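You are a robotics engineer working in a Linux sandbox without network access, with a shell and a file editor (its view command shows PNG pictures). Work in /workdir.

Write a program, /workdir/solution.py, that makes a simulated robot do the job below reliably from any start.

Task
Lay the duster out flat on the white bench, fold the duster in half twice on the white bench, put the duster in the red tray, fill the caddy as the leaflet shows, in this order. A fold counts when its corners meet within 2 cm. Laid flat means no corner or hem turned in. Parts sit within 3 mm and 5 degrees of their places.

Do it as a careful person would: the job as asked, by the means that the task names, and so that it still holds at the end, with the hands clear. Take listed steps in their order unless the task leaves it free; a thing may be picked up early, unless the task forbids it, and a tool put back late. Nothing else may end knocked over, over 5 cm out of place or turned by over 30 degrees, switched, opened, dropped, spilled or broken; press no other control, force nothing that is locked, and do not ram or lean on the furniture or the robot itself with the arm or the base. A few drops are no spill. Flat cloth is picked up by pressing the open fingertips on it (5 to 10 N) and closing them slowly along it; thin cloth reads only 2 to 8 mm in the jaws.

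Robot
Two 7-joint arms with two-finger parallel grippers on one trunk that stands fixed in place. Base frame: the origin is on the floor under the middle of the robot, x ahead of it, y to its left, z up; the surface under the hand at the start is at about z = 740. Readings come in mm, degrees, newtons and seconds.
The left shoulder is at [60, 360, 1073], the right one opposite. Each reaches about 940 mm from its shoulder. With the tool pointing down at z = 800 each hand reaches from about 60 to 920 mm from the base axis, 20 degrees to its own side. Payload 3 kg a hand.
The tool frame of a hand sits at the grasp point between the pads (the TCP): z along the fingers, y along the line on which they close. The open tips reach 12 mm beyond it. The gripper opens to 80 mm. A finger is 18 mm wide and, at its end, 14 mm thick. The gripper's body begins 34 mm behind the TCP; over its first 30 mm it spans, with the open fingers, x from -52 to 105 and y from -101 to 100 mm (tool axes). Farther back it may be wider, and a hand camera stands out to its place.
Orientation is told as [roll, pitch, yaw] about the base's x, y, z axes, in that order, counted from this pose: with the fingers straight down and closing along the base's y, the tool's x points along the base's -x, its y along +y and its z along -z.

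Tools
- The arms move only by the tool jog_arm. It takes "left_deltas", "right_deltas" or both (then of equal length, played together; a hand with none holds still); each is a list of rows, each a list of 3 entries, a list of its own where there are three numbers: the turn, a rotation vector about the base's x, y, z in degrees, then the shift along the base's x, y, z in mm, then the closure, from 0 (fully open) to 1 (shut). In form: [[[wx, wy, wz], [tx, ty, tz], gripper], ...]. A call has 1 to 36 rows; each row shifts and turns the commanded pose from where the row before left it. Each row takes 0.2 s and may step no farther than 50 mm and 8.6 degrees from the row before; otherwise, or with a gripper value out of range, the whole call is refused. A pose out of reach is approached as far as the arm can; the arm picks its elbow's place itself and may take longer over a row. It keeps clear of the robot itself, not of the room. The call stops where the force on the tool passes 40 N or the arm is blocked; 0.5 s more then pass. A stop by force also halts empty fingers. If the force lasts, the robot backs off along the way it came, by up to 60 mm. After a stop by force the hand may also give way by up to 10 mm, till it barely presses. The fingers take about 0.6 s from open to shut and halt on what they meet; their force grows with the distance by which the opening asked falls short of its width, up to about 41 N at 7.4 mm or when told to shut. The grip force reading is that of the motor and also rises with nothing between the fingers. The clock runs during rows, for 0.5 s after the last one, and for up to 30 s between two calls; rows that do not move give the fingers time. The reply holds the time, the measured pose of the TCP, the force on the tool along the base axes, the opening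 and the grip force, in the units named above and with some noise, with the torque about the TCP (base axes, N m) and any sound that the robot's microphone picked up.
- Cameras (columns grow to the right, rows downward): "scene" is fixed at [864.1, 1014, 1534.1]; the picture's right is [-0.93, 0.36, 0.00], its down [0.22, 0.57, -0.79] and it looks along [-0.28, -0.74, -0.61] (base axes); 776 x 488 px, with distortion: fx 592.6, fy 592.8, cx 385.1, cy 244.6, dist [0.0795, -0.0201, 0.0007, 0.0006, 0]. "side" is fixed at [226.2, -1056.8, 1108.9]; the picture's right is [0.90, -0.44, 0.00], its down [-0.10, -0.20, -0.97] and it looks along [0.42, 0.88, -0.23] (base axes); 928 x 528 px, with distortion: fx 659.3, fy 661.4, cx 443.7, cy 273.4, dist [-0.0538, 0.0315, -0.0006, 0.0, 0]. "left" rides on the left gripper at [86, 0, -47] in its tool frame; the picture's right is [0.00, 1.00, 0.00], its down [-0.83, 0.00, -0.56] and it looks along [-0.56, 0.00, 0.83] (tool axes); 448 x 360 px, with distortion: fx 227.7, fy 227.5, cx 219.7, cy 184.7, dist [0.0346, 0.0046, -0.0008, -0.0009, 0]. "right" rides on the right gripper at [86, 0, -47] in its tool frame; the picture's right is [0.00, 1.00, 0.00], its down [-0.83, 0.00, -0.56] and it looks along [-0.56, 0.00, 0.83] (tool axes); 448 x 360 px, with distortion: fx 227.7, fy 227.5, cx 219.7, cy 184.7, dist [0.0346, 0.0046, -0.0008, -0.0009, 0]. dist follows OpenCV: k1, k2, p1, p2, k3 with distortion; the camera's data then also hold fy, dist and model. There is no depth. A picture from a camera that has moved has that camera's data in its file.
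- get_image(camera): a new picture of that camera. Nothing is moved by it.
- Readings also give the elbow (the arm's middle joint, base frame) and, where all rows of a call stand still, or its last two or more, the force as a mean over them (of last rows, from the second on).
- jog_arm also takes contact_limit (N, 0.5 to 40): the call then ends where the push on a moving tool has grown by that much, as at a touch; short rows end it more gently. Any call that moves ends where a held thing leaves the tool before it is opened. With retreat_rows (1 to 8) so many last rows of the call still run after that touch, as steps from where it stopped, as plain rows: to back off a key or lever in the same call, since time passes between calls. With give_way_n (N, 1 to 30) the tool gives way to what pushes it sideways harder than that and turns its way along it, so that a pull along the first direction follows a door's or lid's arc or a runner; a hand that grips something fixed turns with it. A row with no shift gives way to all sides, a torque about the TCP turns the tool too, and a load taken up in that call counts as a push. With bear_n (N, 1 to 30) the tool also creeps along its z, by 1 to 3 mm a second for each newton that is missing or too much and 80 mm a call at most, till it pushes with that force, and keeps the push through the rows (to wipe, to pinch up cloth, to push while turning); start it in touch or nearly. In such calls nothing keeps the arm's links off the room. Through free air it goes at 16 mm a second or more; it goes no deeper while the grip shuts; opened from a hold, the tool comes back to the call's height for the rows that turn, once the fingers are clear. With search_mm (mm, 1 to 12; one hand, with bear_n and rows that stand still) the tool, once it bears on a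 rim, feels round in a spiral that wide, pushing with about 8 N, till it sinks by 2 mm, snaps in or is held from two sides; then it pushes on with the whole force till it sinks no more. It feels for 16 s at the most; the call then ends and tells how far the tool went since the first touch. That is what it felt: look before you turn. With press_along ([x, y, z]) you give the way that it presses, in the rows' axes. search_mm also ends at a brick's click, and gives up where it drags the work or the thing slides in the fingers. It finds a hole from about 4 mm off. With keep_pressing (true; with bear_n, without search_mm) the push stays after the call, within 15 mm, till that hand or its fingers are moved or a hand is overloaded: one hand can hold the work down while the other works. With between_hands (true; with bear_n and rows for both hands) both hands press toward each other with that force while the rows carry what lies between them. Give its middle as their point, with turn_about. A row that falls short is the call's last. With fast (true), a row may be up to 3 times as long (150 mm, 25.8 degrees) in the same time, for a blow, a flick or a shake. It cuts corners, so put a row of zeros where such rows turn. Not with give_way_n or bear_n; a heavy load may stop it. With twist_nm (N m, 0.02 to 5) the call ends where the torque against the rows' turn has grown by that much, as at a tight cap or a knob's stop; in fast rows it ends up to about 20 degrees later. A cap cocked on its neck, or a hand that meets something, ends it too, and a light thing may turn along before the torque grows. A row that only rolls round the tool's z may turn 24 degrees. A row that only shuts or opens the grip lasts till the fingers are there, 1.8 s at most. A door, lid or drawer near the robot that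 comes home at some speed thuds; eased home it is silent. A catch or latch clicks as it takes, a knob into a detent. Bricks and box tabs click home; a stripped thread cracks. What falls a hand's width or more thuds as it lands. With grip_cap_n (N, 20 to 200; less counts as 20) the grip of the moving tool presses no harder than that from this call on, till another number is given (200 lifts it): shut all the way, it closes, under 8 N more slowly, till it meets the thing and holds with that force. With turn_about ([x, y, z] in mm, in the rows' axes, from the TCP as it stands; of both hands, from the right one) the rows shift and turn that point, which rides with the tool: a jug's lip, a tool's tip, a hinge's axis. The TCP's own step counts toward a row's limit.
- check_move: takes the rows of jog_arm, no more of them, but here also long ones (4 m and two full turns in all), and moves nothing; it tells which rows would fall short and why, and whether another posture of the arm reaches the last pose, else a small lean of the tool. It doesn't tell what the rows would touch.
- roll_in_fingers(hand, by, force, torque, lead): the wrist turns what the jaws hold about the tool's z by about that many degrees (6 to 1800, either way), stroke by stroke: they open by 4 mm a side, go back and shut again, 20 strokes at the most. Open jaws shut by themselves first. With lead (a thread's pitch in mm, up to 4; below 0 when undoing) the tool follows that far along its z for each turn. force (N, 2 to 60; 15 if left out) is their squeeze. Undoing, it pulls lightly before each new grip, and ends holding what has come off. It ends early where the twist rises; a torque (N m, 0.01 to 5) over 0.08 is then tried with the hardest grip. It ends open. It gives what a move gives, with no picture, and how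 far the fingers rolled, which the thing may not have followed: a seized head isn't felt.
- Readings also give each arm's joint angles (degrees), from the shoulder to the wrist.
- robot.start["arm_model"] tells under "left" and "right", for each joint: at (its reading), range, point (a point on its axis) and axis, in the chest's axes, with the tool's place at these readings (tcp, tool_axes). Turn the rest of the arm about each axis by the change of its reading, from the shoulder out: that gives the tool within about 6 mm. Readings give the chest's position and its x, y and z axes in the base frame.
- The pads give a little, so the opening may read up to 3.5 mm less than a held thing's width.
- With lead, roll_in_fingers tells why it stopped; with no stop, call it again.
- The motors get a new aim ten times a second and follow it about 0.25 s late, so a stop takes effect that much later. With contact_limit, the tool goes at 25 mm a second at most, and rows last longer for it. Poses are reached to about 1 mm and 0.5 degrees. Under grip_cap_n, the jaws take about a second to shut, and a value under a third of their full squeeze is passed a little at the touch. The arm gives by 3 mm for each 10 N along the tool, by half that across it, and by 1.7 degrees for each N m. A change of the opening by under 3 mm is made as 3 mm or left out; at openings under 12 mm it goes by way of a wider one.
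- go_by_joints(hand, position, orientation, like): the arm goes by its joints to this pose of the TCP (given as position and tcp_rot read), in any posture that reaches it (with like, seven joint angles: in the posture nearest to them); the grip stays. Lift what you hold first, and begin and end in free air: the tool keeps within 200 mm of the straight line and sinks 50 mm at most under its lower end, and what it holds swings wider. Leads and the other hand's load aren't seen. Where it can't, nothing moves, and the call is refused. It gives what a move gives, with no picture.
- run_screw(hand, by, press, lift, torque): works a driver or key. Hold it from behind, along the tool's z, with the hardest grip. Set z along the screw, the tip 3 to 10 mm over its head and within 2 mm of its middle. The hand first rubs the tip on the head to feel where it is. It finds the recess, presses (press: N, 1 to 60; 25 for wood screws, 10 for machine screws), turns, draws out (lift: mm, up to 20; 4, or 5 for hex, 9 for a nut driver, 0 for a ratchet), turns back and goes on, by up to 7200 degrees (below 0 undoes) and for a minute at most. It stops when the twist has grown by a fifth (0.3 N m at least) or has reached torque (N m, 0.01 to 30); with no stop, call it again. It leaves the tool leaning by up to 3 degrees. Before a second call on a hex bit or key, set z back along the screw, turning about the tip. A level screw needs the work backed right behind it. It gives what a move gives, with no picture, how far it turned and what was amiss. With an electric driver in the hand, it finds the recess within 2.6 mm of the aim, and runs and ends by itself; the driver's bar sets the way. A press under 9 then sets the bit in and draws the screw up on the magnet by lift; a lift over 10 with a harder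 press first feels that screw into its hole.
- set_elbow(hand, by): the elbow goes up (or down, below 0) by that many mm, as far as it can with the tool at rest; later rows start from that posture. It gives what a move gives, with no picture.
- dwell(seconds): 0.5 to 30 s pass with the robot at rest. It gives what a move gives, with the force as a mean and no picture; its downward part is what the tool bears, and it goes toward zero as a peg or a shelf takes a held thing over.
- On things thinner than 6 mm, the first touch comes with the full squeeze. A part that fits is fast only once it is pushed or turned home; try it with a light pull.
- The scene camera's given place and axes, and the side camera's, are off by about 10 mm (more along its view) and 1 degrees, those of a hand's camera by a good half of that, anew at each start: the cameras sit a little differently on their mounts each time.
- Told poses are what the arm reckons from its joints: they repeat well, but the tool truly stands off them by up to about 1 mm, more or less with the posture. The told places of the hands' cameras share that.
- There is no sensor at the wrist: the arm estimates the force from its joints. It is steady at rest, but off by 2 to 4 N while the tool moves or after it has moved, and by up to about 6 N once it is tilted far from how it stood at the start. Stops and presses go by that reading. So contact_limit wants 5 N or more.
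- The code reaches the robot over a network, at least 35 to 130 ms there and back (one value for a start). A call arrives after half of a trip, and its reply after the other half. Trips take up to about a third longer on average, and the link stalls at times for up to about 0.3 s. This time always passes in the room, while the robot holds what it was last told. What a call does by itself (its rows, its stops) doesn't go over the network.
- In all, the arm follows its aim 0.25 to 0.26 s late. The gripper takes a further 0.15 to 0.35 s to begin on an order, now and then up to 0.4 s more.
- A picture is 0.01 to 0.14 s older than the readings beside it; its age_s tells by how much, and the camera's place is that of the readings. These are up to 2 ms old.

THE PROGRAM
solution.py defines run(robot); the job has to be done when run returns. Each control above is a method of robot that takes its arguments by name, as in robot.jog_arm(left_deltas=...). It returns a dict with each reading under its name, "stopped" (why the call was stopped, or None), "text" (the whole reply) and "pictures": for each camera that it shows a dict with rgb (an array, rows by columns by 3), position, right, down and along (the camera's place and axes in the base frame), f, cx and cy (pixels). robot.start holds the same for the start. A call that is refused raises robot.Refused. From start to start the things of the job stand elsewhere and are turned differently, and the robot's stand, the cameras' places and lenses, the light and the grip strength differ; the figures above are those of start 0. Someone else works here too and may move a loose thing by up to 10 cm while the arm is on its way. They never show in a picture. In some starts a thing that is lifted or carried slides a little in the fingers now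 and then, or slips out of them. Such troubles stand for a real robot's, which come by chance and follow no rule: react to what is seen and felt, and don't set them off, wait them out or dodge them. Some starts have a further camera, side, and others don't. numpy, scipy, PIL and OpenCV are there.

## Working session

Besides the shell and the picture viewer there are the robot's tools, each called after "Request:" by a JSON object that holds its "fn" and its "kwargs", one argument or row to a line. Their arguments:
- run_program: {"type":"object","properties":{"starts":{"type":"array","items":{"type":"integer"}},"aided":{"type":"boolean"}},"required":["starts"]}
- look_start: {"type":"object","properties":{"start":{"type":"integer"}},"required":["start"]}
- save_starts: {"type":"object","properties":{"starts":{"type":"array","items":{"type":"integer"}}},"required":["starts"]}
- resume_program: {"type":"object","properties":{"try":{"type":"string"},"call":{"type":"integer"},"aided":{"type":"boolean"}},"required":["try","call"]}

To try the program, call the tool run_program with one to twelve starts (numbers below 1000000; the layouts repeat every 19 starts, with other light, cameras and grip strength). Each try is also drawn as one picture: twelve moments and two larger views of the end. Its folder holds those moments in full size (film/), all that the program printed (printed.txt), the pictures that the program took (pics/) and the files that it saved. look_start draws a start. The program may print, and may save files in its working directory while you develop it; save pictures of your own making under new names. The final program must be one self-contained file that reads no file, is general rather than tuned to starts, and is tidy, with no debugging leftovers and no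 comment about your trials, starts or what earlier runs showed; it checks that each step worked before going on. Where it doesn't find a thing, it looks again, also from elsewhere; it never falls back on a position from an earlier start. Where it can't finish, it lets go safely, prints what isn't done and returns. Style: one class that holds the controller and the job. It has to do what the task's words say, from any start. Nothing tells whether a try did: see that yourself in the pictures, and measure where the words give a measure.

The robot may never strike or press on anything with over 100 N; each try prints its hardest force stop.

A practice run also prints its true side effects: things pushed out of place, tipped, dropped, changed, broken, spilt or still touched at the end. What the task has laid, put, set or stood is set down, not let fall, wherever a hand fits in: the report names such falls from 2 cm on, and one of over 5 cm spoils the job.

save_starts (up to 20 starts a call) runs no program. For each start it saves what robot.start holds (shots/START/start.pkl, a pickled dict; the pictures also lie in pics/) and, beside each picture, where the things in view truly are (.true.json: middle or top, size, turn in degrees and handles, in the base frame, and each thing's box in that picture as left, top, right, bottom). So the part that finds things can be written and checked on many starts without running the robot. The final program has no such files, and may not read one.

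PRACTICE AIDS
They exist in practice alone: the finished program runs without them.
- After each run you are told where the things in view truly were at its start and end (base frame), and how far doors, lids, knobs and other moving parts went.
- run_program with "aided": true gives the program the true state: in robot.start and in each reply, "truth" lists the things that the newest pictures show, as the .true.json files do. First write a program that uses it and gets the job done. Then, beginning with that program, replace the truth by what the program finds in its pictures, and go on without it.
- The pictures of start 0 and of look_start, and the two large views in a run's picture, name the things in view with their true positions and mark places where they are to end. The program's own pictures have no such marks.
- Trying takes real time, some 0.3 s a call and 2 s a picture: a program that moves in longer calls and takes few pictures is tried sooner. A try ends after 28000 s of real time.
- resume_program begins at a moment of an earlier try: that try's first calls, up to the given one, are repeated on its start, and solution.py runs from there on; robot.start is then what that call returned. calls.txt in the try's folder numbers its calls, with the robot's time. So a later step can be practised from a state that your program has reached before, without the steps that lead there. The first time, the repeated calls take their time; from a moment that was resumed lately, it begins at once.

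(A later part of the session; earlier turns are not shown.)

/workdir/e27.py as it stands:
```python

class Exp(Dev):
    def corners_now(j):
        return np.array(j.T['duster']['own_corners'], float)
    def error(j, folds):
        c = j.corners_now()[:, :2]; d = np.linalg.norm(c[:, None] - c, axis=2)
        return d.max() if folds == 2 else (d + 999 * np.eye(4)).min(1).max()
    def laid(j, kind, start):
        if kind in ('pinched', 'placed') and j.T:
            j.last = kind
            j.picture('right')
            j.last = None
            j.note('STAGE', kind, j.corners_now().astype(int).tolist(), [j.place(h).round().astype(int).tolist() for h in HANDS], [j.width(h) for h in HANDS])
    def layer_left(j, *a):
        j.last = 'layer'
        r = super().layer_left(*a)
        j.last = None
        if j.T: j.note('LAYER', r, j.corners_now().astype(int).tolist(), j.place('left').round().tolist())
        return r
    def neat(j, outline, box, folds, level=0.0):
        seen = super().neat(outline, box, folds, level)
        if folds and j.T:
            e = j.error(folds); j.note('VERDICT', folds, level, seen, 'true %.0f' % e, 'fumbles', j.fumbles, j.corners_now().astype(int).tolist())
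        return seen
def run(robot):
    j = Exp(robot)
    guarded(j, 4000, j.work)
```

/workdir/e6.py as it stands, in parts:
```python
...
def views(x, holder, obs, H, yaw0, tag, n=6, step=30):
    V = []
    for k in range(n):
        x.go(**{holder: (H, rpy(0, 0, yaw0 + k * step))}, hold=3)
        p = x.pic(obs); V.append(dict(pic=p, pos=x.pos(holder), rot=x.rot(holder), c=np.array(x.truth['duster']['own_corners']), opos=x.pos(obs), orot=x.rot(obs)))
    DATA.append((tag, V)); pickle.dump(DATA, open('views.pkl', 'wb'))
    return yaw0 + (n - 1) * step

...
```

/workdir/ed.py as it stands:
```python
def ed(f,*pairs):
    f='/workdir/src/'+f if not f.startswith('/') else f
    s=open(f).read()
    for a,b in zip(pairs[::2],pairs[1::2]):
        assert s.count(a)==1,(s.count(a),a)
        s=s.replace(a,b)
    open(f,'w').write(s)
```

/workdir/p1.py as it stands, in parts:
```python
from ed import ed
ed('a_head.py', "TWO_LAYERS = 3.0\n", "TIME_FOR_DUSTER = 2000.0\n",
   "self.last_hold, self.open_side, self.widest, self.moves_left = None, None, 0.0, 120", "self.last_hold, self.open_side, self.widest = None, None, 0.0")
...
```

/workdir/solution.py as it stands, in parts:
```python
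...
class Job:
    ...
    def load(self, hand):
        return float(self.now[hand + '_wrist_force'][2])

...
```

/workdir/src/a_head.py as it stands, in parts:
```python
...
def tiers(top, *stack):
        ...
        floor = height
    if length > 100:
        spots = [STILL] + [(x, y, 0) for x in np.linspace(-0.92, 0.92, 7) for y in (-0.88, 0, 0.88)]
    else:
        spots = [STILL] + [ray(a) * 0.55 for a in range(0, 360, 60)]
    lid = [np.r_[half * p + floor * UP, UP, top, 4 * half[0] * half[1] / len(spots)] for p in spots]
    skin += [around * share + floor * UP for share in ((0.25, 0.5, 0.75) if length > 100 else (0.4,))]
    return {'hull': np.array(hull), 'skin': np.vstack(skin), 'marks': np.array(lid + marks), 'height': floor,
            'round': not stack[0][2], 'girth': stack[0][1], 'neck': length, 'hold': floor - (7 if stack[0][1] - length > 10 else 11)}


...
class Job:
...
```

```bash
cd /workdir && grep -h -A2 "take bottle" runs/*/log.txt | grep -E "gripped|STOP" | cut -c1-160; grep -h "seat " runs/048*/log.txt runs/020*/log.txt | cut -c1-120; grep -h "seated" runs/048_start95/log.txt runs/048_start110/log.txt | cut -c1-220; awk '/VERDICT 2 4.0/{f=1} f' runs/048_start95/log.txt | grep -E "PUT|END|tray " | cut -c1-100
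```

```text
[ 69 100.2| 250] gripped 21.6 [0.9, 2.2, 8.5]
[ 69 105.8| 241] gripped 21.4 [-1.1, 3.0, 10.7]
[ 69 110.1| 238] gripped 21.3 [1.0, -0.7, 8.6]
[ 90 144.6| 314] gripped 21.5 [-0.1, -1.3, 7.4]
[ 69  99.7| 225] gripped 21.4 [-0.6, 2.1, 10.8]
[386 726.9|2669] gripped 21.6 [-0.8, 2.8, 9.5]
[ 29  38.6|  94] gripped 21.4 [0.7, -1.2, 9.2]
[589 1113.6|3006] gripped 21.4 [-0.8, -1.5, 7.5]
[328 606.0|1587] gripped 21.5 [1.6, -0.9, 11.1]
[560 1029.7|2583] gripped 34.6 [0.0, 1.5, 6.0]
[585 1072.9|2652] gripped 21.6 [-3.0, 1.2, 12.3]
[ 29  38.9| 105] gripped 21.3 [-0.4, -1.4, 1.6]
[552 1058.8|2911] seat loupe [ 0.2 -0.6  0.6] [-0.8, -0.1, 2.2] 29.2
[566 1079.1|2947] seat can [0.4 0.1 1.6] [-1.4, -1.7, 2.9] 29.5
[580 1102.8|2991] seat tube [ 0.7 -0.5 -0.3] [-0.5, -0.8, 2.0] 26.1
[594 1125.6|3029] seat bottle [ 0.3 -0.1  4.2] [-0.6, -1.4, 2.5] 21.4
[608 1150.9|3071] seat pot [-0.3  0.2  0.5] [-0.3, -1.3, 1.6] 44.2
[622 1175.9|3114] seat block [0.5 0.7 0.5] [0.6, -0.3, 2.1] 40.5
[636 1199.4|3151] seat brush [ 0.4 -0.7  0.2] [0.4, -1.7, 2.4] 29.2
[291 546.9|1502] seat loupe [-0.1  0.2  0. ] [3.2, 2.4, 0.1] 29.3
[305 571.2|1535] seat can [ 0.5 -0.7  1.6] [3.0, 0.9, -0.3] 29.4
[319 594.4|1571] seat tube [ 0.3 -0.3  0.1] [4.8, 1.2, 0.7] 26.0
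[333 618.5|1612] seat bottle [ 0.7 -1.1  3.7] [3.5, 0.4, 1.5] 21.5
[347 642.9|1657] seat pot [-0.6  0.2 -0.5] [2.8, 0.7, 0.8] 44.5
[361 664.8|1694] seat block [-0.2  0.   0.2] [3.2, 0.0, 2.1] 39.9
[375 688.6|1733] seat brush [-0.4 -0.2  0.2] [2.6, 1.2, 0.4] 29.1
[523 976.8|2503] seat loupe [-0.3 -2.9  0.6] [-0.1, 0.7, -0.6] 29.5
[537 996.6|2532] seat can [ 0.4 -0.3  2.4] [-0.8, -0.2, 0.6] 29.5
[551 1018.9|2569] seat tube [-0.7  0.1 -0.4] [0.6, 0.5, -0.1] 26.3
[590 1085.1|2672] seat bottle [ 0.5 -0.3  4.7] [-0.5, 1.5, -0.6] 21.6
[692 1301.2|3021] seat block [-4.4 -0.3 66.5] [0.5, -1.5, 7.8] 41.0
[363 693.7|2619] seat can [ 0.5 -0.4  1.7] [0.6, 1.2, -0.4] 29.5
[377 716.6|2656] seat tube [-0.2 -0.3 -0.1] [0.2, 2.3, -0.4] 26.2
[392 757.7|2729] seat bottle [ 3.7 -5.9  5.5] [-0.1, 2.6, -0.3] 21.1
[429 832.1|2845] seat pot [ 0.6  0.6 -0.3] [0.9, 2.3, 0.1] 44.0
[528 1034.5|3154] seat brush [ 0.3 -0.1  0.2] [-1.9, 2.1, -0.3] 29.1
[279 521.7|1461] seated {'loupe': (False, 0.01), 'can': (False, 0.27), 'tube': (False, 0.07), 'bottle': (False, 0.01), 'pot': (False, 0.0), 'block': (False, 0.0), 'brush': (False, 0.0)}
[389 711.9|1775] seated {'loupe': (True, 0.71), 'can': (True, 0.48), 'tube': (True, 0.65), 'bottle': (True, 0.45), 'pot': (True, 0.66), 'block': (True, 0.84), 'brush': (True, 0.66)}
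[540 1034.9|2872] seated {'loupe': (False, 0.0), 'can': (False, 0.24), 'tube': (False, 0.05), 'bottle': (False, 0.02), 'pot': (False, 0.0), 'block': (False, 0.0), 'brush': (False, 0.0)}
[652 1227.0|3193] seated {'loupe': (True, 0.62), 'can': (True, 0.5), 'tube': (True, 0.66), 'bottle': (True, 0.38), 'pot': (True, 0.62), 'block': (True, 0.83), 'brush': (True, 0.71)}
[257 481.9|1389] see_tray [ 677. -393.] [242. 243.] 0
[257 481.9|1389] tray [ 6.780e+02 -3.932e+02  2.000e-01] err [-1.  -0.2  0.2]
[266 497.1|1418] see_tray [ 497. -274.] [243. 243.] 0
[266 497.1|1418] tray [ 4.970e+02 -2.745e+02  2.000e-01] err [-1.  -0.5  0.2]
[293 550.8|1505] PUT loupe True True 15.967789422982545
[307 573.8|1540] PUT can True True 17.5
[321 596.9|1573] PUT tube True True 17.5
[335 621.1|1615] PUT bottle True True 17.5
[349 645.8|1660] PUT pot True True 15.945685027332523
[363 667.7|1697] PUT block True True 15.912403560967196
[377 691.7|1737] PUT brush True True 16.744734394268832
[392 716.6|1779] END ok
```

```bash
cd /workdir && python3 - <<'E'
from ed import ed
ed('a_head.py', "floor - (7 if stack[0][1] - length > 10 else 11)", "floor - (4 if stack[0][1] - length > 10 else 11)")
E
./mk.sh e27.py && timeout 500 python3 t18.py 2>&1 | tail -19 | cut -c1-60 | head -4; python3 - <<'E'
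import pickle,glob,numpy as np
exec(open('/workdir/solution.py').read())
# layer_left on a real picture from an earlier run, to catch slips of the pen
f=open('/workdir/runs/049_start131/views.pkl','rb'); V=[]
while True:
    try: V.append(pickle.load(f))
    except EOFError: break
v=[v for v in V if v['camera']=='left' and v['tcp'][2]<785][3]
j=Job.__new__(Job); j.mount={'left':v['mount']}; j.picture=lambda h:v; j.note=print
j.place=lambda h:v['tcp']; j.turn=lambda h:v['turn']
print(v['tcp'],v['truth']['duster']['own_corners'])
for d in (0,10,25): print(j.layer_left('left',np.array([-25.,0,0]),11-25-d))
print(j.layer_left('left',np.array([-25.,0,0]),11))
E
cp -r src src_ctx15
```

```text
0 [ 520. -210.    0.] True [] ['square_up', ('FOLDING', 0, 5
1 [ 543. -228.    0.] True [] ['square_up', ('FOLDING', 0, 5
2 [ 520. -266.    0.] True [] ['square_up', ('FOLDING', 0, 5
3 [ 543. -260.    0.] True [('loupe', [428.0, 60.0])] ['squa
[566.2 -89.9 777.8] [[279.0, -212.0, 748.0], [276.0, -216.0, 741.0], [572.0, -76.0, 741.0], [576.0, -75.0, 741.0]]
layer_left 713 of 713
True
layer_left 713 of 713
True
layer_left 569 of 713
True
layer_left 0 of 713
False
```

Request:
{"fn": "run_program", "kwargs": {
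  "starts": [133,134,135,136,138,141,142,143,145,147,150,151],
  "aided": true
}}

```text
start 133: the program ran to its end; ended at 647 s after 356 calls; force stops 0; side effects: none; picture: runs/050_start133/film.png
truly, at the start (base frame, mm): duster middle [550.0, -4.0, 762.0], its own corners [[452.0, 65.0, 750.0], [511.0, -35.0, 742.0], [512.0, -84.0, 755.0], [622.0, 51.0, 741.0]], 28% lying open; white bench top [648.0, 50.0, 740.0], turned -90.0 degrees; red tray top [498.0, -275.0, 744.0], turned -90.0 degrees; cleaning caddy middle [621.0, 270.0, 757.0], turned -176.0 degrees; alcohol bottle middle [447.0, 396.0, 792.0], turned -6.0 degrees; swab tube middle [419.0, 326.0, 791.0], turned 10.0 degrees; contact cleaner can middle [481.0, 592.0, 794.0], turned -78.0 degrees; inspection loupe middle [413.0, 464.0, 769.0], turned 41.0 degrees; abrasive block middle [525.0, 417.0, 772.0], turned -118.0 degrees; grease pot middle [448.0, 219.0, 770.0], turned 63.0 degrees; terminal brush middle [355.0, 509.0, 781.0], turned -93.0 degrees; red tray middle [498.0, -275.0, 752.0], turned -90.0 degrees
truly, at the end (base frame, mm): duster middle [509.0, -256.0, 748.0], its own corners [[451.0, -163.0, 761.0], [445.0, -163.0, 745.0], [447.0, -163.0, 747.0], [444.0, -162.0, 757.0]], 26% lying open; white bench top [648.0, 50.0, 740.0], turned -90.0 degrees; red tray top [498.0, -275.0, 744.0], turned -91.0 degrees; cleaning caddy middle [618.0, 270.0, 757.0], turned -176.0 degrees; alcohol bottle middle [697.0, 240.0, 796.0], turned 6.0 degrees; swab tube middle [644.0, 238.0, 795.0], turned 10.0 degrees; contact cleaner can middle [593.0, 235.0, 798.0], turned -77.0 degrees; inspection loupe middle [542.0, 231.0, 773.0], turned 42.0 degrees; abrasive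 block middle [687.0, 308.0, 776.0], turned -176.0 degrees; grease pot middle [615.0, 304.0, 774.0], turned 66.0 degrees; terminal brush middle [546.0, 299.0, 785.0], turned -176.0 degrees; red tray middle [498.0, -275.0, 752.0], turned -91.0 degrees
The job is done.

start 134: the program ran to its end; ended at 1291 s after 779 calls; force stops 26, the hardest at 44 N; side effects: kit tray was pushed out of place; kit cloth is still touched; picture: runs/050_start134/film.png
truly, at the start (base frame, mm): duster middle [618.0, -84.0, 762.0], its own corners [[515.0, -71.0, 747.0], [587.0, -127.0, 741.0], [587.0, -180.0, 749.0], [633.0, 16.0, 741.0]], 21% lying open; white bench top [698.0, -50.0, 740.0], turned -90.0 degrees; red tray top [548.0, -375.0, 744.0], turned -90.0 degrees; cleaning caddy middle [615.0, 269.0, 757.0], turned 142.0 degrees; alcohol bottle middle [440.0, 329.0, 792.0], turned 83.0 degrees; swab tube middle [372.0, 362.0, 791.0], turned -125.0 degrees; contact cleaner can middle [422.0, 74.0, 794.0], turned 111.0 degrees; inspection loupe middle [432.0, 415.0, 769.0], turned 81.0 degrees; abrasive block middle [587.0, 87.0, 772.0], turned -123.0 degrees; grease pot middle [399.0, 484.0, 770.0], turned 10.0 degrees; terminal brush middle [522.0, 475.0, 781.0], turned 139.0 degrees; red tray middle [548.0, -375.0, 752.0], turned -90.0 degrees; leaflet middle [860.0, 168.0, 873.0], turned -90.0 degrees
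truly, at the end (base frame, mm): duster middle [577.0, -441.0, 754.0], its own corners [[633.0, -400.0, 741.0], [491.0, -325.0, 755.0], [546.0, -336.0, 741.0], [659.0, -564.0, 766.0]], 35% lying open; white bench top [698.0, -50.0, 740.0], turned -90.0 degrees; red tray top [916.0, -493.0, 744.0], turned -90.0 degrees; cleaning caddy middle [615.0, 269.0, 757.0], turned 142.0 degrees; alcohol bottle middle [440.0, 329.0, 792.0], turned 83.0 degrees; swab tube middle [372.0, 362.0, 791.0], turned -125.0 degrees; contact cleaner can middle [422.0, 74.0, 794.0], turned 111.0 degrees; inspection loupe middle [432.0, 415.0, 769.0], turned 81.0 degrees; abrasive block middle [587.0, 87.0, 772.0], turned -123.0 degrees; grease pot middle [399.0, 484.0, 770.0], turned 10.0 degrees; terminal brush middle [522.0, 475.0, 781.0], turned 139.0 degrees; red tray middle [916.0, -493.0, 752.0], turned -90.0 degrees

start 135: the program ran to its end; ended at 1238 s after 718 calls; force stops 12, the hardest at 40 N; side effects: kit tray was pushed out of place; kit cloth is still touched; picture: runs/050_start135/film.png
truly, at the start (base frame, mm): duster middle [625.0, -122.0, 760.0], its own corners [[535.0, -35.0, 753.0], [558.0, -129.0, 742.0], [564.0, -223.0, 744.0], [697.0, -52.0, 741.0]], 24% lying open; white bench top [648.0, -50.0, 740.0], turned -90.0 degrees; red tray top [498.0, -375.0, 744.0], turned -90.0 degrees; cleaning caddy middle [627.0, 150.0, 757.0], turned -177.0 degrees; alcohol bottle middle [479.0, 39.0, 792.0], turned -163.0 degrees; swab tube middle [410.0, 399.0, 791.0], turned -166.0 degrees; contact cleaner can middle [435.0, 150.0, 794.0], turned -65.0 degrees; inspection loupe middle [435.0, 295.0, 769.0], turned 65.0 degrees; abrasive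 block middle [541.0, 294.0, 772.0], turned 130.0 degrees; grease pot middle [480.0, 481.0, 770.0], turned 82.0 degrees; terminal brush middle [360.0, 384.0, 781.0], turned 119.0 degrees; red tray middle [498.0, -375.0, 752.0], turned -90.0 degrees
truly, at the end (base frame, mm): duster middle [542.0, -283.0, 742.0], its own corners [[386.0, -459.0, 741.0], [720.0, -438.0, 741.0], [690.0, -107.0, 745.0], [372.0, -136.0, 754.0]], 97% lying open; white bench top [648.0, -50.0, 740.0], turned -90.0 degrees; red tray top [866.0, -495.0, 744.0], turned -91.0 degrees; cleaning caddy middle [627.0, 150.0, 757.0], turned -177.0 degrees; alcohol bottle middle [479.0, 39.0, 792.0], turned -163.0 degrees; swab tube middle [410.0, 399.0, 791.0], turned -166.0 degrees; contact cleaner can middle [435.0, 150.0, 794.0], turned -65.0 degrees; inspection loupe middle [435.0, 295.0, 769.0], turned 65.0 degrees; abrasive block middle [541.0, 294.0, 772.0], turned 130.0 degrees; grease pot middle [480.0, 481.0, 770.0], turned 82.0 degrees; terminal brush middle [360.0, 384.0, 781.0], turned 119.0 degrees; red tray middle [866.0, -495.0, 752.0], turned -91.0 degrees

start 136: the program ran to its end; ended at 1337 s after 765 calls; force stops 23, the hardest at 46 N; side effects: kit tray was pushed out of place; kit cloth is still touched; picture: runs/050_start136/film.png
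truly, at the start (base frame, mm): duster middle [673.0, -46.0, 763.0], its own corners [[586.0, -4.0, 756.0], [635.0, -62.0, 741.0], [648.0, -122.0, 763.0], [695.0, 53.0, 741.0]], 24% lying open; white bench top [698.0, -50.0, 740.0], turned -90.0 degrees; red tray top [548.0, -375.0, 744.0], turned -90.0 degrees; cleaning caddy middle [662.0, 286.0, 757.0], turned -173.0 degrees; alcohol bottle middle [450.0, 202.0, 792.0], turned 91.0 degrees; swab tube middle [423.0, 260.0, 791.0], turned -133.0 degrees; contact cleaner can middle [561.0, 433.0, 794.0], turned 146.0 degrees; inspection loupe middle [428.0, -21.0, 769.0], turned -109.0 degrees; abrasive block middle [476.0, 505.0, 772.0], turned 79.0 degrees; grease pot middle [444.0, 399.0, 770.0], turned 61.0 degrees; terminal brush middle [573.0, 63.0, 781.0], turned -148.0 degrees; red tray middle [548.0, -375.0, 752.0], turned -90.0 degrees
truly, at the end (base frame, mm): duster middle [466.0, -254.0, 743.0], its own corners [[388.0, -421.0, 749.0], [383.0, -97.0, 745.0], [386.0, -90.0, 741.0], [392.0, -422.0, 747.0]], 51% lying open; white bench top [698.0, -50.0, 740.0], turned -90.0 degrees; red tray top [916.0, -495.0, 744.0], turned -90.0 degrees; cleaning caddy middle [662.0, 286.0, 757.0], turned -173.0 degrees; alcohol bottle middle [450.0, 202.0, 792.0], turned 91.0 degrees; swab tube middle [423.0, 260.0, 791.0], turned -133.0 degrees; contact cleaner can middle [561.0, 433.0, 794.0], turned 146.0 degrees; inspection loupe middle [429.0, 62.0, 769.0], turned -109.0 degrees; abrasive block middle [476.0, 505.0, 772.0], turned 79.0 degrees; grease pot middle [444.0, 399.0, 770.0], turned 61.0 degrees; terminal brush middle [573.0, 63.0, 781.0], turned -148.0 degrees

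start 138: the program ran to its end; ended at 1448 s after 792 calls; force stops 7, the hardest at 49 N; side effects: kit tray was pushed out of place; kit caddy is still touched; kit cloth is still touched; picture: runs/050_start138/film.png
truly, at the start (base frame, mm): duster middle [614.0, -78.0, 764.0], its own corners [[524.0, -16.0, 752.0], [551.0, -94.0, 742.0], [565.0, -138.0, 741.0], [667.0, -25.0, 741.0]], 23% lying open; white bench top [748.0, -50.0, 740.0], turned -90.0 degrees; red tray top [598.0, -375.0, 744.0], turned -90.0 degrees; cleaning caddy middle [704.0, 179.0, 757.0], turned 116.0 degrees; alcohol bottle middle [466.0, 270.0, 792.0], turned 69.0 degrees; swab tube middle [494.0, 371.0, 791.0], turned 94.0 degrees; contact cleaner can middle [554.0, 224.0, 794.0], turned 12.0 degrees; inspection loupe middle [516.0, 74.0, 769.0], turned -83.0 degrees; abrasive block middle [478.0, 438.0, 772.0], turned 157.0 degrees; grease pot middle [601.0, 347.0, 770.0], turned -19.0 degrees; terminal brush middle [539.0, 133.0, 781.0], turned 179.0 degrees; red tray middle [598.0, -375.0, 752.0], turned -90.0 degrees; leaflet middle [953.0, 213.0, 873.0], turned -98.0 degrees
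truly, at the end (base frame, mm): duster middle [598.0, -167.0, 743.0], its own corners [[730.0, -328.0, 746.0], [730.0, -10.0, 758.0], [432.0, -3.0, 741.0], [444.0, -335.0, 749.0]], 90% lying open; white bench top [748.0, -50.0, 740.0], turned -90.0 degrees; red tray top [945.0, -490.0, 744.0], turned -89.0 degrees; cleaning caddy middle [704.0, 179.0, 757.0], turned 116.0 degrees; alcohol bottle middle [466.0, 270.0, 792.0], turned 69.0 degrees; swab tube middle [494.0, 371.0, 791.0], turned 94.0 degrees; contact cleaner can middle [554.0, 224.0, 794.0], turned 12.0 degrees; inspection loupe middle [689.0, 447.0, 769.0], turned -84.0 degrees; abrasive block middle [478.0, 438.0, 772.0], turned 157.0 degrees; grease pot middle [601.0, 347.0, 770.0], turned -19.0 degrees; terminal brush middle [539.0, 133.0, 781.0], turned 179.0 degrees; red tray middle [945.0, -490.0, 752.0], turned -89.0 degrees; leaflet middle [953.0, 213.0, 873.0], turned -98.0 degrees

start 141: the program ran to its end; ended at 588 s after 339 calls; force stops 0; side effects: none; picture: runs/050_start141/film.png
truly, at the start (base frame, mm): duster middle [676.0, 35.0, 765.0], its own corners [[589.0, 96.0, 752.0], [617.0, 19.0, 755.0], [612.0, -38.0, 741.0], [725.0, 128.0, 741.0]], 23% lying open; white bench top [748.0, 50.0, 740.0], turned -90.0 degrees; red tray top [598.0, -275.0, 744.0], turned -90.0 degrees; cleaning caddy middle [729.0, 270.0, 757.0], turned 75.0 degrees; alcohol bottle middle [626.0, 464.0, 792.0], turned 160.0 degrees; swab tube middle [537.0, 111.0, 791.0], turned -91.0 degrees; contact cleaner can middle [494.0, 430.0, 794.0], turned -141.0 degrees; inspection loupe middle [531.0, 255.0, 769.0], turned 39.0 degrees; abrasive block middle [595.0, 558.0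, 772.0], turned 48.0 degrees; grease pot middle [707.0, 508.0, 770.0], turned 25.0 degrees; terminal brush middle [563.0, 491.0, 781.0], turned -69.0 degrees; red tray middle [598.0, -275.0, 752.0], turned -90.0 degrees
truly, at the end (base frame, mm): duster middle [596.0, -280.0, 748.0], its own corners [[508.0, -209.0, 745.0], [512.0, -208.0, 760.0], [511.0, -213.0, 758.0], [508.0, -208.0, 748.0]], 26% lying open; white bench top [748.0, 50.0, 740.0], turned -90.0 degrees; red tray top [598.0, -274.0, 744.0], turned -89.0 degrees; cleaning caddy middle [729.0, 270.0, 757.0], turned 75.0 degrees; alcohol bottle middle [675.0, 204.0, 796.0], turned 160.0 degrees; swab tube middle [691.0, 255.0, 795.0], turned -91.0 degrees; contact cleaner can middle [705.0, 305.0, 798.0], turned -139.0 degrees; inspection loupe middle [717.0, 355.0, 773.0], turned 39.0 degrees; abrasive block middle [744.0, 193.0, 776.0], turned 75.0 degrees; grease pot middle [763.0, 261.0, 774.0], turned 25.0 degrees; terminal brush middle [782.0, 328.0, 785.0], turned -105.0 degrees; red tray middle [598.0, -274.0, 752.0], turned -89.0 degrees
The job is done.

start 142: the program ran to its end; ended at 1250 s after 697 calls; force stops 31, the hardest at 76 N; side effects: kit tray was pushed out of place; kit cloth is still touched; picture: runs/050_start142/film.png
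truly, at the start (base frame, mm): duster middle [452.0, -127.0, 763.0], its own corners [[359.0, -64.0, 752.0], [406.0, -143.0, 757.0], [414.0, -190.0, 756.0], [524.0, -72.0, 741.0]], 26% lying open; white bench top [598.0, -50.0, 740.0], turned -90.0 degrees; red tray top [448.0, -375.0, 744.0], turned -90.0 degrees; cleaning caddy middle [528.0, 171.0, 757.0], turned 105.0 degrees; alcohol bottle middle [351.0, 209.0, 792.0], turned 8.0 degrees; swab tube middle [381.0, 494.0, 791.0], turned -41.0 degrees; contact cleaner can middle [332.0, 322.0, 794.0], turned -30.0 degrees; inspection loupe middle [395.0, 305.0, 769.0], turned 2.0 degrees; abrasive block middle [562.0, 402.0, 772.0], turned 174.0 degrees; grease pot middle [388.0, 53.0, 770.0], turned 99.0 degrees; terminal brush middle [477.0, 453.0, 781.0], turned -1.0 degrees; red tray middle [448.0, -375.0, 752.0], turned -90.0 degrees; leaflet middle [780.0, 196.0, 873.0], turned -89.0 degrees
truly, at the end (base frame, mm): duster middle [554.0, -294.0, 746.0], its own corners [[587.0, -88.0, 762.0], [419.0, -308.0, 752.0], [587.0, -440.0, 747.0], [449.0, -313.0, 741.0]], 37% lying open; white bench top [598.0, -50.0, 740.0], turned -90.0 degrees; red tray top [816.0, -495.0, 744.0], turned -90.0 degrees; cleaning caddy middle [528.0, 171.0, 757.0], turned 105.0 degrees; alcohol bottle middle [351.0, 209.0, 792.0], turned 8.0 degrees; swab tube middle [381.0, 494.0, 791.0], turned -41.0 degrees; contact cleaner can middle [332.0, 322.0, 794.0], turned -30.0 degrees; inspection loupe middle [395.0, 305.0, 769.0], turned 2.0 degrees; abrasive block middle [562.0, 402.0, 772.0], turned 174.0 degrees; grease pot middle [388.0, 53.0, 770.0], turned 99.0 degrees; terminal brush middle [477.0, 453.0, 781.0],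 turned -1.0 degrees; red tray middle [816.0, -495.0, 752.0], turned -90.0 degrees; leaflet middle [780.0, 196.0, 873.0], turned -89.0 degrees

start 143: the program ran to its end; ended at 1318 s after 711 calls; force stops 5, the hardest at 40 N; side effects: kit tray was pushed out of place; kit cloth is still touched; picture: runs/050_start143/film.png
truly, at the start (base frame, mm): duster middle [624.0, -121.0, 763.0], its own corners [[550.0, -24.0, 741.0], [583.0, -131.0, 741.0], [564.0, -223.0, 742.0], [707.0, -76.0, 741.0]], 28% lying open; white bench top [748.0, -50.0, 740.0], turned -90.0 degrees; red tray top [598.0, -375.0, 744.0], turned -90.0 degrees; cleaning caddy middle [720.0, 296.0, 757.0], turned 38.0 degrees; alcohol bottle middle [424.0, 51.0, 792.0], turned 112.0 degrees; swab tube middle [543.0, 407.0, 791.0], turned 70.0 degrees; contact cleaner can middle [493.0, 125.0, 794.0], turned -135.0 degrees; inspection loupe middle [443.0, 259.0, 769.0], turned 122.0 degrees; abrasive block middle [518.0, 330.0, 772.0], turned 28.0 degrees; grease pot middle [640.0, 71.0, 770.0], turned -168.0 degrees; terminal brush middle [708.0, 56.0, 781.0], turned -96.0 degrees; red tray middle [598.0, -375.0, 752.0], turned -90.0 degrees
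truly, at the end (base frame, mm): duster middle [476.0, -115.0, 1138.0], its own corners [[476.0, -117.0, 1013.0], [467.0, -118.0, 1039.0], [475.0, -133.0, 1034.0], [478.0, -130.0, 1033.0]], 7% lying open; white bench top [748.0, -50.0, 740.0], turned -90.0 degrees; red tray top [752.0, -494.0, 744.0], turned -90.0 degrees; cleaning caddy middle [720.0, 296.0, 757.0], turned 38.0 degrees; alcohol bottle middle [660.0, 444.0, 792.0], turned 112.0 degrees; swab tube middle [543.0, 407.0, 791.0], turned 70.0 degrees; contact cleaner can middle [493.0, 125.0, 794.0], turned -135.0 degrees; inspection loupe middle [443.0, 259.0, 769.0], turned 122.0 degrees; abrasive block middle [518.0, 330.0, 772.0], turned 28.0 degrees; grease pot middle [541.0, 264.0, 770.0], turned -168.0 degrees; terminal brush middle [567.0, 173.0, 781.0], turned -180.0 degrees

start 145: the program ran to its end; ended at 1194 s after 664 calls; force stops 14, the hardest at 43 N; side effects: kit tray was pushed out of place; kit cloth is still touched; picture: runs/050_start145/film.png
truly, at the start (base frame, mm): duster middle [670.0, 71.0, 764.0], its own corners [[584.0, 146.0, 745.0], [614.0, 53.0, 741.0], [631.0, 34.0, 751.0], [733.0, 156.0, 741.0]], 25% lying open; white bench top [698.0, 50.0, 740.0], turned -90.0 degrees; red tray top [548.0, -275.0, 744.0], turned -90.0 degrees; cleaning caddy middle [692.0, 369.0, 757.0], turned -61.0 degrees; alcohol bottle middle [384.0, 392.0, 792.0], turned 174.0 degrees; swab tube middle [554.0, 440.0, 791.0], turned 85.0 degrees; contact cleaner can middle [542.0, 288.0, 794.0], turned 110.0 degrees; inspection loupe middle [551.0, 186.0, 769.0], turned -135.0 degrees; abrasive block middle [401.0, 565.0, 772.0], turned -20.0 degrees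; grease pot middle [457.0, 496.0, 770.0], turned 156.0 degrees; terminal brush middle [424.0, 233.0, 781.0], turned -162.0 degrees; red tray middle [548.0, -275.0, 752.0], turned -90.0 degrees; leaflet middle [931.0, 356.0, 873.0], turned -89.0 degrees
truly, at the end (base frame, mm): duster middle [450.0, -134.0, 745.0], its own corners [[358.0, -70.0, 744.0], [359.0, -67.0, 741.0], [363.0, -64.0, 742.0], [353.0, -76.0, 741.0]], 26% lying open; white bench top [698.0, 50.0, 740.0], turned -90.0 degrees; red tray top [917.0, -393.0, 744.0], turned -90.0 degrees; cleaning caddy middle [692.0, 369.0, 757.0], turned -61.0 degrees; alcohol bottle middle [384.0, 392.0, 792.0], turned 174.0 degrees; swab tube middle [554.0, 440.0, 791.0], turned 85.0 degrees; contact cleaner can middle [542.0, 288.0, 794.0], turned 110.0 degrees; inspection loupe middle [551.0, 186.0, 769.0], turned -135.0 degrees; abrasive block middle [401.0, 565.0, 772.0], turned -20.0 degrees; grease pot middle [457.0, 496.0, 770.0], turned 156.0 degrees; terminal brush middle [424.0, 233.0, 781.0], turned -162.0 degrees

start 147: the program ran to its end; ended at 1311 s after 735 calls; force stops 16, the hardest at 51 N; side effects: kit tray was pushed out of place; kit cloth is still touched; picture: runs/050_start147/film.png
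truly, at the start (base frame, mm): duster middle [607.0, -3.0, 762.0], its own corners [[516.0, 66.0, 750.0], [580.0, -25.0, 741.0], [570.0, -127.0, 741.0], [670.0, 80.0, 741.0]], 26% lying open; white bench top [698.0, 50.0, 740.0], turned -90.0 degrees; red tray top [548.0, -275.0, 744.0], turned -90.0 degrees; cleaning caddy middle [620.0, 453.0, 757.0], turned 106.0 degrees; alcohol bottle middle [478.0, 473.0, 792.0], turned 65.0 degrees; swab tube middle [490.0, 606.0, 791.0], turned 148.0 degrees; contact cleaner can middle [523.0, 144.0, 794.0], turned -116.0 degrees; inspection loupe middle [450.0, 317.0, 769.0], turned 26.0 degrees; abrasive block middle [518.0, 225.0, 772.0], turned 93.0 degrees; grease pot middle [440.0, 192.0, 770.0], turned -119.0 degrees; terminal brush middle [653.0, 139.0, 781.0], turned -38.0 degrees; red tray middle [548.0, -275.0, 752.0], turned -90.0 degrees
truly, at the end (base frame, mm): duster middle [544.0, -190.0, 748.0], its own corners [[655.0, -43.0, 746.0], [378.0, -174.0, 747.0], [408.0, -339.0, 741.0], [679.0, -295.0, 762.0]], 61% lying open; white bench top [698.0, 50.0, 740.0], turned -90.0 degrees; red tray top [914.0, -394.0, 744.0], turned -90.0 degrees; cleaning caddy middle [620.0, 453.0, 757.0], turned 106.0 degrees; alcohol bottle middle [478.0, 473.0, 792.0], turned 65.0 degrees; swab tube middle [490.0, 606.0, 791.0], turned 148.0 degrees; contact cleaner can middle [523.0, 144.0, 794.0], turned -116.0 degrees; inspection loupe middle [450.0, 317.0, 769.0], turned 26.0 degrees; abrasive block middle [518.0, 225.0, 772.0], turned 93.0 degrees; grease pot middle [440.0, 192.0, 770.0], turned -119.0 degrees; terminal brush middle [653.0, 139.0, 781.0], turned -38.0 degrees; red tray middle [914.0, -394.0, 752.0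], turned -90.0 degrees

start 150: the program ran to its end; ended at 1293 s after 764 calls; force stops 37, the hardest at 44 N; side effects: kit tray was pushed out of place; picture: runs/050_start150/film.png
truly, at the start (base frame, mm): duster middle [489.0, -39.0, 763.0], its own corners [[382.0, -2.0, 757.0], [453.0, -65.0, 750.0], [462.0, -127.0, 758.0], [541.0, 44.0, 741.0]], 28% lying open; white bench top [598.0, -50.0, 740.0], turned -90.0 degrees; red tray top [448.0, -375.0, 744.0], turned -90.0 degrees; cleaning caddy middle [582.0, 359.0, 757.0], turned -18.0 degrees; alcohol bottle middle [295.0, 4.0, 792.0], turned -6.0 degrees; swab tube middle [302.0, 119.0, 791.0], turned 82.0 degrees; contact cleaner can middle [524.0, 51.0, 794.0], turned 27.0 degrees; inspection loupe middle [514.0, 118.0, 769.0], turned -49.0 degrees; abrasive block middle [630.0, 115.0, 772.0], turned -26.0 degrees; grease pot middle [447.0, 201.0, 770.0], turned -146.0 degrees; terminal brush middle [417.0, 81.0, 781.0], turned -93.0 degrees; leaflet middle [833.0, 283.0, 873.0], turned -91.0 degrees; red tray middle [448.0, -375.0, 752.0], turned -90.0 degrees
truly, at the end (base frame, mm): duster middle [533.0, -456.0, 753.0], its own corners [[542.0, -488.0, 741.0], [564.0, -610.0, 766.0], [534.0, -468.0, 741.0], [431.0, -278.0, 747.0]], 41% lying open; white bench top [598.0, -50.0, 740.0], turned -90.0 degrees; red tray top [817.0, -493.0, 744.0], turned -90.0 degrees; cleaning caddy middle [582.0, 359.0, 757.0], turned -18.0 degrees; alcohol bottle middle [295.0, 4.0, 792.0], turned -6.0 degrees; swab tube middle [302.0, 119.0, 791.0], turned 82.0 degrees; contact cleaner can middle [524.0, 51.0, 794.0], turned 27.0 degrees; inspection loupe middle [514.0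, 118.0, 769.0], turned -49.0 degrees; abrasive block middle [630.0, 115.0, 772.0], turned -26.0 degrees; grease pot middle [447.0, 201.0, 770.0], turned -146.0 degrees; terminal brush middle [417.0, 81.0, 781.0], turned -93.0 degrees

start 151: the program ran to its end; ended at 1296 s after 755 calls; force stops 3, the hardest at 40 N; side effects: none; picture: runs/050_start151/film.png
truly, at the start (base frame, mm): duster middle [638.0, -7.0, 763.0], its own corners [[547.0, 37.0, 754.0], [589.0, -32.0, 741.0], [573.0, -69.0, 741.0], [720.0, 54.0, 741.0]], 25% lying open; white bench top [748.0, -50.0, 740.0], turned -90.0 degrees; red tray top [598.0, -375.0, 744.0], turned -90.0 degrees; cleaning caddy middle [682.0, 345.0, 757.0], turned -65.0 degrees; alcohol bottle middle [502.0, 349.0, 792.0], turned -132.0 degrees; swab tube middle [463.0, 261.0, 791.0], turned 66.0 degrees; contact cleaner can middle [541.0, 229.0, 794.0], turned 13.0 degrees; inspection loupe middle [551.0, 128.0, 769.0], turned -101.0 degrees; abrasive block middle [646.0, 156.0, 772.0], turned -169.0 degrees; grease pot middle [484.0, 60.0, 770.0], turned 123.0 degrees; terminal brush middle [451.0, 140.0, 781.0], turned -140.0 degrees; red tray middle [598.0, -375.0, 752.0], turned -90.0 degrees
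truly, at the end (base frame, mm): duster middle [609.0, -360.0, 749.0], its own corners [[545.0, -264.0, 745.0], [557.0, -272.0, 760.0], [540.0, -274.0, 753.0], [546.0, -268.0, 756.0]], 26% lying open; white bench top [748.0, -50.0, 740.0], turned -90.0 degrees; red tray top [598.0, -375.0, 744.0], turned -90.0 degrees; cleaning caddy middle [682.0, 345.0, 757.0], turned -65.0 degrees; alcohol bottle middle [680.0, 428.0, 796.0], turned -132.0 degrees; swab tube middle [702.0, 381.0, 795.0], turned 66.0 degrees; contact cleaner can middle [724.0, 335.0, 798.0], turned 13.0 degrees; inspection loupe middle [747.0, 288.0, 773.0], turned -101.0 degrees; abrasive block middle [621.0, 395.0, 776.0], turned -64.0 degrees; grease pot middle [651.0, 331.0, 774.0], turned 123.0 degrees; terminal brush middle [682.0, 268.0, 785.0], turned -65.0 degrees; red tray middle [598.0, -375.0, 752.0], turned -90.0 degrees
The job is done.
```

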